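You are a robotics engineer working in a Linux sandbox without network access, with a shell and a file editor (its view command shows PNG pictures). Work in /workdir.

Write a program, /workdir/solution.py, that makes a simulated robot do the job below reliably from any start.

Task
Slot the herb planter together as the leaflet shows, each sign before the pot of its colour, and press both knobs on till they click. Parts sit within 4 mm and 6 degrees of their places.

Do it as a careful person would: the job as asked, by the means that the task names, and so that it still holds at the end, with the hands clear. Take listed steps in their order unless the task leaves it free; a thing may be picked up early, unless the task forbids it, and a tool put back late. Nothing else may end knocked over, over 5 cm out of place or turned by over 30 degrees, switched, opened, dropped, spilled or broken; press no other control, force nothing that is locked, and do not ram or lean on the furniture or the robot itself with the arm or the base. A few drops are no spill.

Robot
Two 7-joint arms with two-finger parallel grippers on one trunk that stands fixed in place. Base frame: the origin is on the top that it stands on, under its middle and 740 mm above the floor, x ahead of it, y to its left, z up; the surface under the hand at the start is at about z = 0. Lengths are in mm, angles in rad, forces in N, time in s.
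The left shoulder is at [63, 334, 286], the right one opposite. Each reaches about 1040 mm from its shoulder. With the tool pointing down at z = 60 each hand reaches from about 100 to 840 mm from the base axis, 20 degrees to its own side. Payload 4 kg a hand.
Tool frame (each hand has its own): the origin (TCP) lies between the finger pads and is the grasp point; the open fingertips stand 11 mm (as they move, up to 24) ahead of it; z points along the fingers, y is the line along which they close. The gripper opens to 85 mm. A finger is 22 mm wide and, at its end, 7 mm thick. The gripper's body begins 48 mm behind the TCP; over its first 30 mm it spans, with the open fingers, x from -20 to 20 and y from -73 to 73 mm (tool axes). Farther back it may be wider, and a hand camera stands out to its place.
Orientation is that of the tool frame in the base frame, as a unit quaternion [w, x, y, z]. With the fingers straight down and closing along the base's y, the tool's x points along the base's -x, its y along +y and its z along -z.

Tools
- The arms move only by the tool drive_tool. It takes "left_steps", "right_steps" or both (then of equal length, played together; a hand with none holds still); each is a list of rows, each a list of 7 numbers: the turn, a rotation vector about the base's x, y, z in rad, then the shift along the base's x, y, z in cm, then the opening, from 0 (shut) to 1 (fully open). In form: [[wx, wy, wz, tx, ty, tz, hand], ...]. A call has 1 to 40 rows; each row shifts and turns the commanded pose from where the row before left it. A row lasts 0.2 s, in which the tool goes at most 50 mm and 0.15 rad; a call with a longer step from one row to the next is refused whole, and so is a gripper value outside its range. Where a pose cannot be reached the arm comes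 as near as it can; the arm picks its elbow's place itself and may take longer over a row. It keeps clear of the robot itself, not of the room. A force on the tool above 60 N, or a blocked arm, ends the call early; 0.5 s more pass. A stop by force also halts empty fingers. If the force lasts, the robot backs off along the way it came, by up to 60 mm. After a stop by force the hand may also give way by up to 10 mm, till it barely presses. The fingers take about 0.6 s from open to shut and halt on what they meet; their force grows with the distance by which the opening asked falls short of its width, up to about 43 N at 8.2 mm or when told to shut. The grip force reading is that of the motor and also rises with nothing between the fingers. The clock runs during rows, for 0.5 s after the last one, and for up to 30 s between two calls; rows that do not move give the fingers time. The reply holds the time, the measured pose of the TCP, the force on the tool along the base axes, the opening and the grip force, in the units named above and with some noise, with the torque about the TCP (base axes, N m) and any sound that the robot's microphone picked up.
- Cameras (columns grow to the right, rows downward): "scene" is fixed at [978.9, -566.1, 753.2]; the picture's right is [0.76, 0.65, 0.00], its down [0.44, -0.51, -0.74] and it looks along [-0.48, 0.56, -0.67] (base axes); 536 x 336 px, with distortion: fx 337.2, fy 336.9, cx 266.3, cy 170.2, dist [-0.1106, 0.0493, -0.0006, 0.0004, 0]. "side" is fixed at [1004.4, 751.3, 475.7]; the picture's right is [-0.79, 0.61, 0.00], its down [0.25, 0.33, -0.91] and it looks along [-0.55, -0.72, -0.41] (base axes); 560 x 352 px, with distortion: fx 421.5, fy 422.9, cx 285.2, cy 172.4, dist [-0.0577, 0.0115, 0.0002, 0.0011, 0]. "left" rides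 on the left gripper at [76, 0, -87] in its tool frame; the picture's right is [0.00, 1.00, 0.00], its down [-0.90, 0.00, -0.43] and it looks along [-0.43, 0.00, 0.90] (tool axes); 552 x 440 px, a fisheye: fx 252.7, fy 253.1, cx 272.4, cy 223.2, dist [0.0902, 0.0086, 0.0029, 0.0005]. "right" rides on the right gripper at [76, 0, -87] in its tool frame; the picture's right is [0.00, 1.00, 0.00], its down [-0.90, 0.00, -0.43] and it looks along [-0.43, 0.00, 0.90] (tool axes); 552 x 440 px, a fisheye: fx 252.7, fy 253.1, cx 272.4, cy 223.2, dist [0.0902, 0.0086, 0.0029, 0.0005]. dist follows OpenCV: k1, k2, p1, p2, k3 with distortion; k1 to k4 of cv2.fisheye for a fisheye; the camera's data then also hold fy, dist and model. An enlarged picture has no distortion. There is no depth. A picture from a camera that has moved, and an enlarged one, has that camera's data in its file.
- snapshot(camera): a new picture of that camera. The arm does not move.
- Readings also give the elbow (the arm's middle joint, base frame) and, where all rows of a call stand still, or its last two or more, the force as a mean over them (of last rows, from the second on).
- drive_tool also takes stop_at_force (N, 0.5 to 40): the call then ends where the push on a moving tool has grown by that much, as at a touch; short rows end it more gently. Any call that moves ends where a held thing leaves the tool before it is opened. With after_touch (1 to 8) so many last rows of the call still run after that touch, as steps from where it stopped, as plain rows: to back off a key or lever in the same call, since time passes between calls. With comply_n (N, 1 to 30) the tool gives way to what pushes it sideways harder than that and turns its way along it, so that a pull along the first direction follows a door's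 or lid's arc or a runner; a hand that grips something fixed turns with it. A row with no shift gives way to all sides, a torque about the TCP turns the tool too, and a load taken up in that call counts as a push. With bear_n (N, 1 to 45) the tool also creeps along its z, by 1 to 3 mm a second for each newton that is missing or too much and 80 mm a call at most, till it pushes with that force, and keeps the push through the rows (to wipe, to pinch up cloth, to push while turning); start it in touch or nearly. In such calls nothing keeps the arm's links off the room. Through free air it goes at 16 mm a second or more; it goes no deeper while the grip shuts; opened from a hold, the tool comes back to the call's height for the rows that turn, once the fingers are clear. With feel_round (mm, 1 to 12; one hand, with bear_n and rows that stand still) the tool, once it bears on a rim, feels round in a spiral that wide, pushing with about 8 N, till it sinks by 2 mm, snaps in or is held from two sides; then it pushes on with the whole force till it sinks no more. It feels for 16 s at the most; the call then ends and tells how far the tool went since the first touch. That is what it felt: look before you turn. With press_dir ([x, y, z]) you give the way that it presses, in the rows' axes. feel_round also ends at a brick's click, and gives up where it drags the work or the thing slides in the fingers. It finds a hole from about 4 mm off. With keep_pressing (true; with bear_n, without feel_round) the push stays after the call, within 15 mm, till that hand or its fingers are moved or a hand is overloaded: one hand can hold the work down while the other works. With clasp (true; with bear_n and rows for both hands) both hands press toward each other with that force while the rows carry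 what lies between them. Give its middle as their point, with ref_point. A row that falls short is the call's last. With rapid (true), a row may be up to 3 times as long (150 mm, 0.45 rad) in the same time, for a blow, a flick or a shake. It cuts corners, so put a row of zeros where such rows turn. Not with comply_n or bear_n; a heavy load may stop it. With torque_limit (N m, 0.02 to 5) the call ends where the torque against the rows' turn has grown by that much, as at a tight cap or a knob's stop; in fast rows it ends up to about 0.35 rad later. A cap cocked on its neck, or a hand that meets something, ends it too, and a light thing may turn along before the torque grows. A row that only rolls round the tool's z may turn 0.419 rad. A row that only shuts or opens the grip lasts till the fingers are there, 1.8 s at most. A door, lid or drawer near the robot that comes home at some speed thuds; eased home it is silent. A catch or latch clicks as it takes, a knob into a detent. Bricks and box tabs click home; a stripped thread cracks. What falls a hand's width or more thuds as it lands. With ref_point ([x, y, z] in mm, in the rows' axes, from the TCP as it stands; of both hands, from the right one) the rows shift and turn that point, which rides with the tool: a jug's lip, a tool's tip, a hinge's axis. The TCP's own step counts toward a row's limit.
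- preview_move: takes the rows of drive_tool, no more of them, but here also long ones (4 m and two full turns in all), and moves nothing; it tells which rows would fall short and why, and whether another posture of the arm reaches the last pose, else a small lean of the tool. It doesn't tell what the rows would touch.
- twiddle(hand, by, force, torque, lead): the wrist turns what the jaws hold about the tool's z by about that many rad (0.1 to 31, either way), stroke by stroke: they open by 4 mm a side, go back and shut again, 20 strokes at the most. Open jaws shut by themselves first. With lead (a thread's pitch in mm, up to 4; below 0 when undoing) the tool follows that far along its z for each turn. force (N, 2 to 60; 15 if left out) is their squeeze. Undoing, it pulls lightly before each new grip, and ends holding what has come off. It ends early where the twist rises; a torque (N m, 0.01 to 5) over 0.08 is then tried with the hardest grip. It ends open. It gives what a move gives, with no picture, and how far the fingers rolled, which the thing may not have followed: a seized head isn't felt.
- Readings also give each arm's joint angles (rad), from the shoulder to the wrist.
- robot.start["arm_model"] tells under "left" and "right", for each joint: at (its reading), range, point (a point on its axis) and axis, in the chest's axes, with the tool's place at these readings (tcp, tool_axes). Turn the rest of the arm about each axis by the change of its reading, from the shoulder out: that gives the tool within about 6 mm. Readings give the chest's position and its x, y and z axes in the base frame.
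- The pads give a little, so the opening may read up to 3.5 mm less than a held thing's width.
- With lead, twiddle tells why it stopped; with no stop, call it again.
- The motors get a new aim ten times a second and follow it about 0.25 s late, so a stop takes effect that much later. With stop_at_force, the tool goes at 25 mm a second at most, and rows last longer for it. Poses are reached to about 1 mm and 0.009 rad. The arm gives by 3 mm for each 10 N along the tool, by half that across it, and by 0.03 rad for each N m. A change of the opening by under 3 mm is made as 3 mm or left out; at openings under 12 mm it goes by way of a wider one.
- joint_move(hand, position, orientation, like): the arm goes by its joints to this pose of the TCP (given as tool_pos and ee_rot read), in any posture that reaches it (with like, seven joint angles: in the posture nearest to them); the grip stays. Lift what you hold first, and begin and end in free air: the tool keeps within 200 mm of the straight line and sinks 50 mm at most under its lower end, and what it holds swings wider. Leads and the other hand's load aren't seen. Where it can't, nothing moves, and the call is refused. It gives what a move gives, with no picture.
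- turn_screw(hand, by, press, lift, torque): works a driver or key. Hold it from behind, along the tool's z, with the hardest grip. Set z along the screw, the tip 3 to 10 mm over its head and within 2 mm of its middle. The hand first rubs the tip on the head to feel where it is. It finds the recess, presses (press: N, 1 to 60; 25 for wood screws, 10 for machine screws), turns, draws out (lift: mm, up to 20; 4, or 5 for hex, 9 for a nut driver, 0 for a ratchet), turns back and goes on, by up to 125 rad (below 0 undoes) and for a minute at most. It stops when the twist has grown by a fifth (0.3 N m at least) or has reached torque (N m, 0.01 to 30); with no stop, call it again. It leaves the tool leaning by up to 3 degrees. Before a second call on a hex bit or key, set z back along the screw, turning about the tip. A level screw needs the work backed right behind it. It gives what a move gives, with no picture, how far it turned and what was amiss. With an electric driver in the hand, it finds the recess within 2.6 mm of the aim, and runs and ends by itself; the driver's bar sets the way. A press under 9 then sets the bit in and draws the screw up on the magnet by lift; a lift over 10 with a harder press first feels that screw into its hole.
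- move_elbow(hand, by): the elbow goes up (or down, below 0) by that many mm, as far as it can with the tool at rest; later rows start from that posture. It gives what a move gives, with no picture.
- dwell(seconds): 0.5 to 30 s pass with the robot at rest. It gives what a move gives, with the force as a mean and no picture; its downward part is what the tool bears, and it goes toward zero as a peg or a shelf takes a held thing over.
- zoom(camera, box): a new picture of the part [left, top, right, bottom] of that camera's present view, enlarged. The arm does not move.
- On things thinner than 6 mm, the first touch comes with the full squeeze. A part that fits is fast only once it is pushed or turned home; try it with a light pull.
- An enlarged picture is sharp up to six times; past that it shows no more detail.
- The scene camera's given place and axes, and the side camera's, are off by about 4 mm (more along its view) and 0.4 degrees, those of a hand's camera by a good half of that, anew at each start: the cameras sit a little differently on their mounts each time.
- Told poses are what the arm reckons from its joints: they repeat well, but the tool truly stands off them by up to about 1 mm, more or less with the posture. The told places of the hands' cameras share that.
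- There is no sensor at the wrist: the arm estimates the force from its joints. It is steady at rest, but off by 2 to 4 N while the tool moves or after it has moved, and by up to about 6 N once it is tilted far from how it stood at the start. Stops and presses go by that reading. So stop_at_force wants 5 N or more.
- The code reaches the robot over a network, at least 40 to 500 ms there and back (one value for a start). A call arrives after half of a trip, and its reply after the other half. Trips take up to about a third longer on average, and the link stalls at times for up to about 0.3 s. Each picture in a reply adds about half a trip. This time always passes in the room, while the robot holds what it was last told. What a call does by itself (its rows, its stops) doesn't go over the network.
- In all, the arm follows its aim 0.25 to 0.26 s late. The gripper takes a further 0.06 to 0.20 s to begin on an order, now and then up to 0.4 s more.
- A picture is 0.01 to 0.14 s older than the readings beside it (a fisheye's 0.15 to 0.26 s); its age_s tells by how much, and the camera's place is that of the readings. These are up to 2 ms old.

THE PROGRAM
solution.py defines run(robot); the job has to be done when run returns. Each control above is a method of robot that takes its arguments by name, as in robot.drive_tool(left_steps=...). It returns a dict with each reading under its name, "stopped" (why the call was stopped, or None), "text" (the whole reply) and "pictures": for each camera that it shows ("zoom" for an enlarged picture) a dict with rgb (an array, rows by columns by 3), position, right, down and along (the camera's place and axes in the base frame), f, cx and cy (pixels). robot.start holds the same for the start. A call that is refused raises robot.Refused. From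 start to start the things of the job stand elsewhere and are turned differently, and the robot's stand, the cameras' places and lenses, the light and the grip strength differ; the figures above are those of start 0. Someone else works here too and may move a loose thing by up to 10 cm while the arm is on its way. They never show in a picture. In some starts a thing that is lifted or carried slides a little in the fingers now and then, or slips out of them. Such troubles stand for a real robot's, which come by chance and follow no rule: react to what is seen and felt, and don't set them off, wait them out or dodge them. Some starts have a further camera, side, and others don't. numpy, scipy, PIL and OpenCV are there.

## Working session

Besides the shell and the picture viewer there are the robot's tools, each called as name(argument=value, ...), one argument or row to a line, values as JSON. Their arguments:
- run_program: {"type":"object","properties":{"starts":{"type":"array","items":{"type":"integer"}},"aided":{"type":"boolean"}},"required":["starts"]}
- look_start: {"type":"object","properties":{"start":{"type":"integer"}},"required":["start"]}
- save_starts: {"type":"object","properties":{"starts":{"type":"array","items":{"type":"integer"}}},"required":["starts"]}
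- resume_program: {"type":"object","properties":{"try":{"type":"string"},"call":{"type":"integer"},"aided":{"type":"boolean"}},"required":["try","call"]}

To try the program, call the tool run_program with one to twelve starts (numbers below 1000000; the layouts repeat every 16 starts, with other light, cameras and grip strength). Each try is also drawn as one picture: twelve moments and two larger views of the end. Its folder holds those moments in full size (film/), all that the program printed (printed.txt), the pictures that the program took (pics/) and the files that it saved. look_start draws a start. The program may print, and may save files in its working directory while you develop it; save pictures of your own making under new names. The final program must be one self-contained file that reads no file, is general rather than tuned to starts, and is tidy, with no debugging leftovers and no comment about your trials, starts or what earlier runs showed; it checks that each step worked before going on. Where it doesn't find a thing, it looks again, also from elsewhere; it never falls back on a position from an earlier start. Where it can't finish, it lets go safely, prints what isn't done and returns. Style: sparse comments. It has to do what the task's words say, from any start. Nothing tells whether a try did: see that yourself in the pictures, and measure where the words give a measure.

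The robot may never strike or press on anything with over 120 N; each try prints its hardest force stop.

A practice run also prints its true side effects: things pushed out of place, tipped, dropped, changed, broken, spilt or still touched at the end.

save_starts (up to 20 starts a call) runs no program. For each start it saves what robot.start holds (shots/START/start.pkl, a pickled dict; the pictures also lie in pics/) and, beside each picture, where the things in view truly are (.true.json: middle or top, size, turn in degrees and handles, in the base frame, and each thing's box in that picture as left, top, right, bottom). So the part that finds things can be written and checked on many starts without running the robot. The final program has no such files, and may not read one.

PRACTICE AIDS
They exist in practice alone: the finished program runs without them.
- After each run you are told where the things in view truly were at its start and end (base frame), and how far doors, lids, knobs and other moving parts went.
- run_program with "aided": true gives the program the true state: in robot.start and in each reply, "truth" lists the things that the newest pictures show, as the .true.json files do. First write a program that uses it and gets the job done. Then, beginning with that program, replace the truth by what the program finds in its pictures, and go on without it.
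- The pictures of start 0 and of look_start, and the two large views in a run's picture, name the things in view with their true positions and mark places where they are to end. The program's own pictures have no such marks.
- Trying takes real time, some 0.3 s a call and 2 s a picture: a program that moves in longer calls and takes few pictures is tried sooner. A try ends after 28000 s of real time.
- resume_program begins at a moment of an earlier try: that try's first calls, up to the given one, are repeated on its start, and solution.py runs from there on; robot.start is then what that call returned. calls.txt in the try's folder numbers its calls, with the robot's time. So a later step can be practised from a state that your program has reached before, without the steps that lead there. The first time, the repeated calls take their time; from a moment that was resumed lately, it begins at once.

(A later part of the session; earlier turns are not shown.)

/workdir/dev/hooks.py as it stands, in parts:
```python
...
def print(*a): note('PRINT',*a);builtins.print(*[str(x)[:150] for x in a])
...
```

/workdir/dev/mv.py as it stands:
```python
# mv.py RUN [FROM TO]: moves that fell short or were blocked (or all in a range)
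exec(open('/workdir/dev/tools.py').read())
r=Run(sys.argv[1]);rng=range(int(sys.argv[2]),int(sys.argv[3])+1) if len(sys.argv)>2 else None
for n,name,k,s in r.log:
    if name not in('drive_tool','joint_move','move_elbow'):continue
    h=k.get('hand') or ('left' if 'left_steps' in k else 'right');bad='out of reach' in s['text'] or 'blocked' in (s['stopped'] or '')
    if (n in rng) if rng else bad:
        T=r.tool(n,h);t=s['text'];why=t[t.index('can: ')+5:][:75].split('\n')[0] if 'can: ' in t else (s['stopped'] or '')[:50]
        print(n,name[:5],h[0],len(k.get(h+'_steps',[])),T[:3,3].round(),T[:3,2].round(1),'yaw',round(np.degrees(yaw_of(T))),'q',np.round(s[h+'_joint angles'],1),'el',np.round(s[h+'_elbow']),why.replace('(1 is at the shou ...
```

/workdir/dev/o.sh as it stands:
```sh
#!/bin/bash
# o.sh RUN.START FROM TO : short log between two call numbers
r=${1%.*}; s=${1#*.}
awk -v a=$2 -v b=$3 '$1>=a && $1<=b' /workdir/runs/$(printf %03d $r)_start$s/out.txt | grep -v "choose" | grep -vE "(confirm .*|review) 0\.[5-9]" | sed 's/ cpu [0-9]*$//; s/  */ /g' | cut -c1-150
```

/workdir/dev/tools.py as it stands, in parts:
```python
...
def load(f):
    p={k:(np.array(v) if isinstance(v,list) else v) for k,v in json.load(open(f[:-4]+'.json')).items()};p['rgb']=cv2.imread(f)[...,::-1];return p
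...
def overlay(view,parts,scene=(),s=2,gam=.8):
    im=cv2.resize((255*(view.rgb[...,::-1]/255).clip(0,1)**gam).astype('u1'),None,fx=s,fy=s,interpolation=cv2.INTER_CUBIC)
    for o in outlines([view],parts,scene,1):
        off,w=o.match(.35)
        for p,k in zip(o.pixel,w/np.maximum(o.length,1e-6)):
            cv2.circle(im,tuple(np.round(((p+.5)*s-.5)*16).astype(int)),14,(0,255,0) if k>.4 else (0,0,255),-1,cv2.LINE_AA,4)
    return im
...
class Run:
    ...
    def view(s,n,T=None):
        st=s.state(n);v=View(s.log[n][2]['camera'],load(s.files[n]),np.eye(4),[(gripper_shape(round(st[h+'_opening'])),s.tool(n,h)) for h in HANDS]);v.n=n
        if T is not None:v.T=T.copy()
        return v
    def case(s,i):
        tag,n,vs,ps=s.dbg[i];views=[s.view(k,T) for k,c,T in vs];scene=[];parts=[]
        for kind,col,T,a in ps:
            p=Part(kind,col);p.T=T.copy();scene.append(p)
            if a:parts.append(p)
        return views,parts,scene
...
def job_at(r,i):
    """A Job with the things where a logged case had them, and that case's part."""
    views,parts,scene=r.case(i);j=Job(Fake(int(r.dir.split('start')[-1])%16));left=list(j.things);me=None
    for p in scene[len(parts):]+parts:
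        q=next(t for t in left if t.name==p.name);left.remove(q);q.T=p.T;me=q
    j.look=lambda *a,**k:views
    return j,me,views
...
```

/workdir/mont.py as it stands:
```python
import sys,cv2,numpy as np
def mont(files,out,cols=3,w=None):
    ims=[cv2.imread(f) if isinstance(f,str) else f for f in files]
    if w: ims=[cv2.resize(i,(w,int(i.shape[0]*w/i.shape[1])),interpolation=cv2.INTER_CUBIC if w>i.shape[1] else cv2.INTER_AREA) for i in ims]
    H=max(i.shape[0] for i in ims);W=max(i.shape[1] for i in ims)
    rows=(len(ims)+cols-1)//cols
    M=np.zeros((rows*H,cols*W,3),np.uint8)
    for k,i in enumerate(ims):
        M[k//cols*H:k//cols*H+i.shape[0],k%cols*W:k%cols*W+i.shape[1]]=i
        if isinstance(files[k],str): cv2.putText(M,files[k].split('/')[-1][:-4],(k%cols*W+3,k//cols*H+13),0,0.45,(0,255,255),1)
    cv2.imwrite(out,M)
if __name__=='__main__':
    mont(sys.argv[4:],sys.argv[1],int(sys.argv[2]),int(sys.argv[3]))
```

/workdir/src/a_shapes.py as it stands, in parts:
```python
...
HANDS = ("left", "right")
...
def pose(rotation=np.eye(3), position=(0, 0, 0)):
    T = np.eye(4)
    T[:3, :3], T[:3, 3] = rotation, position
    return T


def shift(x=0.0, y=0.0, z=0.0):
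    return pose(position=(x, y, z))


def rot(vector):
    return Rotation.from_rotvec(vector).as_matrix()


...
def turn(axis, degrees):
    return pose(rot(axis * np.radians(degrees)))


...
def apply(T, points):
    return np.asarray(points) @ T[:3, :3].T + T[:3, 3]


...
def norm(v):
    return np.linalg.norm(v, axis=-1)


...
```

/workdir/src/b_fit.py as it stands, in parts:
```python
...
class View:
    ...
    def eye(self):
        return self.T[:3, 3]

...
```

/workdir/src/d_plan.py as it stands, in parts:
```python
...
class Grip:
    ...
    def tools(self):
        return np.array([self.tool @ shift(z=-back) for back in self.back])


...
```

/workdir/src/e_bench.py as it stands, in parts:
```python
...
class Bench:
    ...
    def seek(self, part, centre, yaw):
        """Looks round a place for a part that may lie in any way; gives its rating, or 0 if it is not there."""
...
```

```bash
cd /workdir && dev/o.sh 17.20 380 397; cat > /tmp/k.py <<'E'
import resource
exec(open('dev/tools.py').read())
m=lambda:resource.getrusage(0).ru_maxrss//1024
r=Run('14.7');j,p,v=job_at(r,82);print(m())
print(j.seek(p,p.middle,0),m())
r=Run('17.17');ims=[]
for n in (15,48,49):
    v=r.view(n);fl=r.case(0)[2];p=[q for q in fl if q.kind=='floor'][0];p.T=shift(495,29,0)@turn(Z,66);ims.append(overlay(v,[p]))
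mont(ims,'/tmp/a.png',3,640)
E
python3 /tmp/k.py; free -m; cat /sys/fs/cgroup/memory.max 2>/dev/null; ls runs/017_start17/pics | head -8
```

```text
383 planter [0.65 0.7 0.7 0.61 0.89 0.74 0.71] [ 991. 674. 319. 156. 296. 2272. 379.]
387 [56] seated orange pot [ 0.8 -0.6 -0.17 0.13 -0.25 -0.27 0. ] err [ 0.38 -0.33 0.04] yaw 0.0 tilt 0.4/0
387 == purple pot 466.8 False
388 grasp left 0.06 56 72 tip [ 0. 0. 46.] z [ 0. 0. -1.] yaw -16.0
396 grip 0.0 [-0.3 0.1 1.5]
397 PRINT purple pot: the fingers did not get the purple pot
397 == purple pot 485.9 True
161
    choose purple pot [0.27 0.24 0.31 0.47 0.3  0.24 0.25 0.36 0.44 0.23]
loose purple pot 0.47
    choose purple pot [0.67 0.46 0.38]
confirm purple pot 0.67
0.6725978168246829 517
               total        used        free      shared  buff/cache   available
Mem:            3984         409        3395          13         437        3575
Swap:              0           0           0
000_left.json
000_left.png
000_right.json
000_right.png
000_scene.json
000_scene.png
000_side.json
000_side.png
```

View /tmp/a.png

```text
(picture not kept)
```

save_starts(
  starts=[200,201,202,203,204,205,206,207,208,209,210,211,212,213,214,215,216,217,218,219],
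)

```text
shots/200: start.pkl, pics/000_scene.true.json, pics/000_right.true.json, pics/000_left.true.json, pics/000_side.true.json
shots/201: start.pkl, pics/000_scene.true.json, pics/000_right.true.json, pics/000_left.true.json, pics/000_side.true.json
shots/202: start.pkl, pics/000_scene.true.json, pics/000_right.true.json, pics/000_left.true.json, pics/000_side.true.json
shots/203: start.pkl, pics/000_scene.true.json, pics/000_right.true.json, pics/000_left.true.json, pics/000_side.true.json
shots/204: start.pkl, pics/000_scene.true.json, pics/000_right.true.json, pics/000_left.true.json, pics/000_side.true.json
shots/205: start.pkl, pics/000_scene.true.json, pics/000_right.true.json, pics/000_left.true.json, pics/000_side.true.json
shots/206: start.pkl, pics/000_scene.true.json, pics/000_right.true.json, pics/000_left.true.json, pics/000_side.true.json
shots/207: start.pkl, pics/000_scene.true.json, pics/000_right.true.json, pics/000_left.true.json, pics/000_side.true.json
shots/208: start.pkl, pics/000_scene.true.json, pics/000_right.true.json, pics/000_left.true.json, pics/000_side.true.json
shots/209: start.pkl, pics/000_scene.true.json, pics/000_right.true.json, pics/000_left.true.json, pics/000_side.true.json
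shots/210: start.pkl, pics/000_scene.true.json, pics/000_right.true.json, pics/000_left.true.json, pics/000_side.true.json
shots/211: start.pkl, pics/000_scene.true.json, pics/000_right.true.json, pics/000_left.true.json, pics/000_side.true.json
shots/212: start.pkl, pics/000_scene.true.json, pics/000_right.true.json, pics/000_left.true.json, pics/000_side.true.json
shots/213: start.pkl, pics/000_scene.true.json, pics/000_right.true.json, pics/000_left.true.json, pics/000_side.true.json
shots/214: start.pkl, pics/000_scene.true.json, pics/000_right.true.json, pics/000_left.true.json, pics/000_side.true.json
shots/215: start.pkl, pics/000_scene.true.json, pics/000_right.true.json, pics/000_left.true.json, pics/000_side.true.json
shots/216: start.pkl, pics/000_scene.true.json, pics/000_right.true.json, pics/000_left.true.json, pics/000_side.true.json
shots/217: start.pkl, pics/000_scene.true.json, pics/000_right.true.json, pics/000_left.true.json, pics/000_side.true.json
shots/218: start.pkl, pics/000_scene.true.json, pics/000_right.true.json, pics/000_left.true.json, pics/000_side.true.json
shots/219: start.pkl, pics/000_scene.true.json, pics/000_right.true.json, pics/000_left.true.json, pics/000_side.true.json
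```

save_starts(
  starts=[220,221,222,223,224,225,226,227,228,229,230,231,232,233,234,235,236,237,238,239],
)

```text
shots/220: start.pkl, pics/000_scene.true.json, pics/000_right.true.json, pics/000_left.true.json, pics/000_side.true.json
shots/221: start.pkl, pics/000_scene.true.json, pics/000_right.true.json, pics/000_left.true.json, pics/000_side.true.json
shots/222: start.pkl, pics/000_scene.true.json, pics/000_right.true.json, pics/000_left.true.json, pics/000_side.true.json
shots/223: start.pkl, pics/000_scene.true.json, pics/000_right.true.json, pics/000_left.true.json, pics/000_side.true.json
shots/224: start.pkl, pics/000_scene.true.json, pics/000_right.true.json, pics/000_left.true.json, pics/000_side.true.json
shots/225: start.pkl, pics/000_scene.true.json, pics/000_right.true.json, pics/000_left.true.json, pics/000_side.true.json
shots/226: start.pkl, pics/000_scene.true.json, pics/000_right.true.json, pics/000_left.true.json, pics/000_side.true.json
shots/227: start.pkl, pics/000_scene.true.json, pics/000_right.true.json, pics/000_left.true.json, pics/000_side.true.json
shots/228: start.pkl, pics/000_scene.true.json, pics/000_right.true.json, pics/000_left.true.json, pics/000_side.true.json
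shots/229: start.pkl, pics/000_scene.true.json, pics/000_right.true.json, pics/000_left.true.json, pics/000_side.true.json
shots/230: start.pkl, pics/000_scene.true.json, pics/000_right.true.json, pics/000_left.true.json, pics/000_side.true.json
shots/231: start.pkl, pics/000_scene.true.json, pics/000_right.true.json, pics/000_left.true.json, pics/000_side.true.json
shots/232: start.pkl, pics/000_scene.true.json, pics/000_right.true.json, pics/000_left.true.json, pics/000_side.true.json
shots/233: start.pkl, pics/000_scene.true.json, pics/000_right.true.json, pics/000_left.true.json, pics/000_side.true.json
shots/234: start.pkl, pics/000_scene.true.json, pics/000_right.true.json, pics/000_left.true.json, pics/000_side.true.json
shots/235: start.pkl, pics/000_scene.true.json, pics/000_right.true.json, pics/000_left.true.json, pics/000_side.true.json
shots/236: start.pkl, pics/000_scene.true.json, pics/000_right.true.json, pics/000_left.true.json, pics/000_side.true.json
shots/237: start.pkl, pics/000_scene.true.json, pics/000_right.true.json, pics/000_left.true.json, pics/000_side.true.json
shots/238: start.pkl, pics/000_scene.true.json, pics/000_right.true.json, pics/000_left.true.json, pics/000_side.true.json
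shots/239: start.pkl, pics/000_scene.true.json, pics/000_right.true.json, pics/000_left.true.json, pics/000_side.true.json
```

```bash
cd /workdir && python3 - <<'E'
import pickle,numpy as np,glob
np.set_printoptions(precision=1,suppress=True,linewidth=200)
A={}
for n in list(range(16))+list(range(200,240)):
    s=pickle.load(open(f'/workdir/shots/{n}/start.pkl','rb'))
    for k in ('left_tool_pos','right_tool_pos','left_joint angles','right_joint angles','left_elbow','right_elbow','chest position','left_ee_rot','right_ee_rot'):A.setdefault(k,[]).append(s[k])
    A.setdefault('chest yaw',[]).append([np.degrees(s['chest axes'][0][1])])
    for c in ('scene','side'):
        if c in s['pictures']:A.setdefault(c,[]).append([*s['pictures'][c]['position'],s['pictures'][c]['f']])
    if n>=200 and n<224 or s['left_joint angles'][1]<0.2 or s['right_joint angles'][1]<0.15:print(n,np.array(s['left_joint angles']),np.array(s['right_joint angles']),np.round(s['left_tool_pos']),s['left_elbow'][1])
for k,v in A.items():print(k,len(v),np.min(v,0),np.max(v,0))
print(s['arm_model']['right']['range'],list(s['arm_model']['left']))
E
python3 dev/mv.py 17.29 15 34 | cut -c1-230
```

```text
200 [ 2.2 -0.6  1.3  1.7  0.6  1.6  2.2] [ 0.4  0.4 -0.3  1.3  0.1  1.5  2.5] [385. 252. 341.] 505.2
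201 [-0.6  0.3 -1.1  1.7  0.3  1.3  2.6] [ 0.4  0.5 -0.4  1.4  0.2  1.3  2.4] [399. 228. 304.] 398.9
202 [ 0.4  0.5  1.2  1.4 -0.5  1.5 -2.4] [ 0.8  0.3  0.   1.3 -0.   1.5  2.3] [495. 452. 324.] 249.0
203 [ 0.6  0.4  1.1  1.5 -0.4  1.5 -2.6] [ 0.6  0.3 -0.2  1.6  0.   1.3  2.4] [491. 390. 327.] 238.0
204 [-0.   0.5  0.6  1.5 -0.3  1.3 -2.5] [ 0.6  0.3 -0.1  1.5  0.   1.4  2.4] [493. 521. 259.] 340.1
205 [ 0.6  0.5  1.   1.6 -0.4  1.3 -2.7] [ 0.8  0.3 -0.   1.4  0.   1.4  2.3] [508. 344. 266.] 216.9
206 [ 0.8  0.4  1.2  1.6 -0.4  1.4 -2.7] [ 0.4  0.4 -0.3  1.3  0.1  1.4  2.5] [463. 344. 321.] 217.0
207 [ 0.2  0.4  0.7  1.6 -0.3  1.2 -2.6] [ 0.3  0.4 -0.3  1.3  0.1  1.5  2.5] [503. 437. 252.] 298.9
208 [-0.6  0.3 -0.9  1.5  0.2  1.4  2.9] [ 0.4  0.5 -0.3  1.4  0.1  1.3  2.4] [443. 315. 345.] 400.1
209 [ 0.4  0.4  0.7  1.5 -0.3  1.3 -2.8] [ 0.5  0.2 -0.2  1.6  0.1  1.4  2.4] [513. 360. 279.] 270.1
210 [ 0.6  0.4  0.9  1.6 -0.3  1.3 -2.8] [ 0.4  0.5 -0.4  1.4  0.2  1.3  2.4] [489. 340. 273.] 240.9
211 [-1.   0.5 -1.4  1.8  0.5  1.3  2.6] [ 0.7  0.3 -0.1  1.5  0.   1.3  2.4] [420. 346. 272.] 501.9
212 [-2.2 -0.7 -1.3  1.7 -0.7  1.7 -2.1] [ 0.7  0.6  1.2  1.6 -0.5  1.3 -2.6] [405. 363. 310.] 101.8
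213 [ 0.6  0.5  1.2  1.5 -0.4  1.5 -2.5] [ 0.2  0.4 -0.5  1.4  0.2  1.4  2.4] [479. 405. 317.] 227.8
214 [ 0.7  0.4  1.2  1.5 -0.4  1.5 -2.7] [ 0.2  0.5 -0.5  1.5  0.2  1.2  2.4] [473. 358. 344.] 227.0
215 [-0.8  0.6 -1.3  1.7  0.6  1.3  2.5] [ 0.1  0.4 -0.6  1.5  0.2  1.3  2.4] [455. 296. 259.] 496.0
216 [ 0.5  0.4  1.   1.6 -0.4  1.3 -2.6] [ 0.7  0.3 -0.1  1.5  0.   1.3  2.4] [472. 414. 279.] 254.3
217 [-0.8  0.7 -1.5  1.6  0.7  1.5  2.4] [ 0.6  0.3 -0.2  1.5  0.   1.4  2.4] [453. 300. 299.] 521.1
218 [-0.7  0.6 -1.1  1.5  0.5  1.4  2.7] [ 0.3  0.4 -0.4  1.4  0.2  1.4  2.4] [513. 354. 284.] 482.9
219 [ 0.6  0.4  1.1  1.5 -0.4  1.4 -2.6] [ 0.7  0.3 -0.1  1.5  0.   1.3  2.3] [478. 406. 314.] 244.9
220 [ 0.3  0.3  0.8  1.7 -0.2  1.2 -2.6] [ 0.8  0.4  0.   1.4 -0.   1.4  2.3] [427. 458. 275.] 307.1
221 [ 0.3  0.5  0.9  1.3 -0.4  1.5 -2.6] [ 0.7  0.3 -0.   1.4  0.   1.5  2.4] [522. 439. 318.] 281.1
222 [ 0.2  0.5  0.6  1.5 -0.3  1.3 -2.6] [ 0.6  0.3 -0.2  1.5  0.1  1.3  2.4] [522. 445. 252.] 305.0
223 [ 0.6  0.6  1.2  1.5 -0.6  1.4 -2.5] [ 0.4  0.5 -0.3  1.4  0.2  1.2  2.4] [524. 382. 248.] 193.0
227 [ 2.1 -0.7  1.3  1.7  0.7  1.6  2.4] [ 0.3  0.4 -0.3  1.3  0.1  1.5  2.5] [422. 342. 306.] 566.0
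231 [ 2.  -0.7  1.3  1.6  0.7  1.7  2.4] [ 0.7  0.3 -0.1  1.5  0.   1.4  2.4] [410. 358. 351.] 567.9
233 [ 2.1 -0.8  1.3  1.7  0.7  1.6  2.3] [ 0.1  0.4 -0.6  1.4  0.2  1.4  2.4] [427. 336. 307.] 567.9
239 [ 2.1 -0.6  1.2  1.8  0.6  1.6  2.2] [ 0.3  0.4 -0.4  1.4  0.1  1.4  2.5] [367. 276. 340.] 530.0
left_tool_pos 56 [367.3 228.1 248. ] [523.8 521.4 351.9]
right_tool_pos 56 [ 367.2 -335.1  243.8] [536.8  14.7 351.4]
left_joint angles 56 [-2.2 -0.8 -1.6  1.3 -0.7  1.2 -2.8] [2.2 0.7 1.6 1.8 0.7 1.7 2.9]
right_joint angles 56 [-0.6  0.2 -0.9  1.2 -0.6  1.2 -2.6] [0.8 0.6 1.3 1.6 0.4 1.5 2.8]
left_elbow 56 [125.9 101.8 595. ] [279.1 567.9 693.9]
right_elbow 56 [ 143.  -445.9  624.8] [ 299.  -162.8  697. ]
chest position 56 [ -0.2  -0.2 285.5] [  0.3   0.2 286. ]
left_ee_rot 56 [-0. -0.  1. -0.] [0. 0. 1. 0.]
right_ee_rot 56 [-0. -0.  1. -0.] [0. 0. 1. 0.]
chest yaw 56 [-0.] [0.]
scene 56 [ 783.3 -945.2  624.3  281.4] [1368.3  873.8 1301.7  405.2]
side 56 [  718.9 -1467.9   315.1   388.6] [1713.  1048.8  856.8  452.4]
[[-3.05433, 3.05433], [-2.19911, 2.19911], [-3.05433, 3.05433], [0.03491, 2.53073], [-3.05433, 3.05433], [-2.04204, 2.04204], [-3.05433, 3.05433]] ['at', 'range', 'point', 'axis', 'slides', 'tcp', 'tool_axes']
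15 drive r 4 [ 463. -266.  321.] [-0.  0. -1.] yaw 41 q [ 0.4  0.2  0.3  1.5 -0.1  1.4  0.6] el [ 157. -294.  694.] 
16 drive r 7 [ 489. -329.  319.] [-0. -0. -1.] yaw 0 q [ 0.3  0.3  0.5  1.5 -0.1  1.4  0.1] el [ 183. -292.  686.] 
17 drive r 2 [ 489. -329.  319.] [-0. -0. -1.] yaw 0 q [ 0.3  0.3  0.5  1.5 -0.1  1.4  0.1] el [ 183. -292.  687.] 
18 drive l 5 [465. 354. 321.] [-0.  0. -1.] yaw 147 q [ 2.5 -0.3  2.5  1.6  0.2  1.4 -2.6] el [157. 376. 693.] 
19 drive l 4 [471. 349. 321.] [ 0.  0. -1.] yaw 114 q [ 2.5 -0.3  2.4  1.5  0.2  1.4 -2.1] el [164. 390. 689.] 
20 drive l 5 [478. 342. 320.] [-0.  0. -1.] yaw 74 q [ 2.4 -0.4  2.2  1.5  0.3  1.4 -1.5] el [176. 411. 683.] 
21 drive l 4 [483. 336. 321.] [ 0.  0. -1.] yaw 41 q [ 2.4 -0.4  2.1  1.5  0.4  1.4 -1. ] el [187. 433. 674.] 
22 drive l 7 [490. 330. 321.] [ 0. -0. -1.] yaw 0 q [ 2.3 -0.5  1.9  1.5  0.5  1.5 -0.4] el [208. 467. 655.] 
23 drive l 2 [490. 330. 321.] [ 0.  0. -1.] yaw 0 q [ 2.3 -0.5  1.9  1.5  0.5  1.5 -0.4] el [208. 467. 655.] 
24 move_ l 0 [490. 330. 321.] [ 0.  0. -1.] yaw 0 q [ 2.5 -0.4  2.3  1.5  0.3  1.4 -0.2] el [187. 398. 681.] row 1
26 drive l 6 [523. 174. 232.] [ 0.  0. -1.] yaw 32 q [ 3.  -0.5  2.5  1.5  0.3  1.2 -1.1] el [274. 334. 648.] 
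27 drive l 7 [549.  52. 163.] [-0.  0. -1.] yaw 57 q [ 3.1 -1.2  1.6  1.3  1.2  1.6 -2.2] el [449. 348. 445.] row 4 (row 4: joint 1 at its end ; short by 5.0 mm an
28 drive l 7 [550.  52. 176.] [ 0. -0. -1.] yaw 58 q [ 3.1 -1.2  1.6  1.3  1.2  1.7 -2.2] el [446. 349. 452.] row 2 (row 2: joint 1 at its end ; short by 27.0 mm a
29 drive l 7 [550.  54. 195.] [ 0. -0. -1.] yaw 58 q [ 3.1 -1.2  1.5  1.3  1.2  1.7 -2.2] el [446. 350. 453.] row 2 (row 2: joint 1 at its end ; short by 17.0 mm a
30 drive l 5 [520. 192. 257.] [ 0. -0. -1.] yaw 29 q [ 2.7 -1.1  1.4  1.5  1.1  1.8 -1.7] el [398. 476. 491.] 
31 move_ l 0 [520. 192. 257.] [ 0. -0. -1.] yaw 29 q [ 2.7 -0.8  1.8  1.5  0.8  1.5 -1.4] el [332. 446. 586.] 
32 drive l 6 [490. 330. 320.] [-0.  0. -1.] yaw 0 q [ 2.3 -0.8  1.5  1.5  0.8  1.7 -0.7] el [263. 542. 587.] 
33 drive l 2 [490. 330. 320.] [-0.  0. -1.] yaw 0 q [ 2.3 -0.8  1.5  1.5  0.8  1.7 -0.7] el [263. 542. 588.] 
34 move_ l 0 [490. 330. 320.] [-0.  0. -1.] yaw 0 q [ 2.5 -0.4  2.3  1.5  0.3  1.4 -0.2] el [188. 398. 681.] 
```

```bash
cd /workdir
cat > /tmp/k.py <<'E'
exec(open('dev/tools.py').read())
def fk(m,q):
    T=np.eye(4);pts=[]
    for p,a,d in zip(np.array(m['point']),np.array(m['axis']),np.array(q)-m['at']):
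        pts.append(apply(T,p));T=T@shift(*p)@pose(rot(a*d))@shift(*-p)
    return np.array(pts+[apply(T,m['tcp'])])+(0,0,285.7)
for n in list(range(16))+list(range(200,240)):
    s=pickle.load(open(f'/workdir/shots/{n}/start.pkl','rb'))
    for h in HANDS:
        q0=np.array(s[h+'_joint angles']);q1=np.array([0,.3,0,1.5,0,1.35,0])
        P=np.array([fk(s['arm_model'][h],q0+t*(q1-q0)) for t in np.linspace(0,1,30)])
        line=P[0,7]+np.linspace(0,1,30)[:,None]*(P[-1,7]-P[0,7])
        if q0[1]<0 or n in(0,217):print(n,h,'tcp',P[:,7].min(0).round(),P[:,7].max(0).round(),'dev',round(norm(P[:,7]-line).max()),'elbow y',P[0,3,1].round(),np.abs(P[:,3,1]).max().round(),'wrist y',np.abs(P[:,5,1]).max().round(),P[-1,7].round())
E
python3 /tmp/k.py
```

```text
0 left tcp [477. 329. 271.] [488. 418. 307.] dev 28 elbow y 220.0 335.0 wrist y 419.0 [488. 329. 307.]
0 right tcp [ 450. -329.  276.] [490. -93. 307.] dev 16 elbow y -302.0 335.0 wrist y 329.0 [ 488. -329.  307.]
200 left tcp [381. 251. 307.] [488. 329. 430.] dev 113 elbow y 506.0 507.0 wrist y 329.0 [488. 329. 307.]
212 left tcp [371. 329. 307.] [488. 369. 442.] dev 151 elbow y 102.0 355.0 wrist y 416.0 [488. 329. 307.]
217 left tcp [445. 298. 258.] [488. 329. 307.] dev 51 elbow y 521.0 521.0 wrist y 329.0 [488. 329. 307.]
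217 right tcp [ 371. -329.  307.] [488. -59. 317.] dev 27 elbow y -276.0 335.0 wrist y 329.0 [ 488. -329.  307.]
227 left tcp [393. 311. 306.] [488. 360. 442.] dev 147 elbow y 567.0 567.0 wrist y 362.0 [488. 329. 307.]
231 left tcp [380. 307. 307.] [488. 364. 456.] dev 140 elbow y 568.0 568.0 wrist y 367.0 [488. 329. 307.]
233 left tcp [392. 309. 307.] [488. 357. 448.] dev 154 elbow y 568.0 568.0 wrist y 360.0 [488. 329. 307.]
239 left tcp [364. 277. 307.] [488. 329. 423.] dev 109 elbow y 530.0 530.0 wrist y 329.0 [488. 329. 307.]
```

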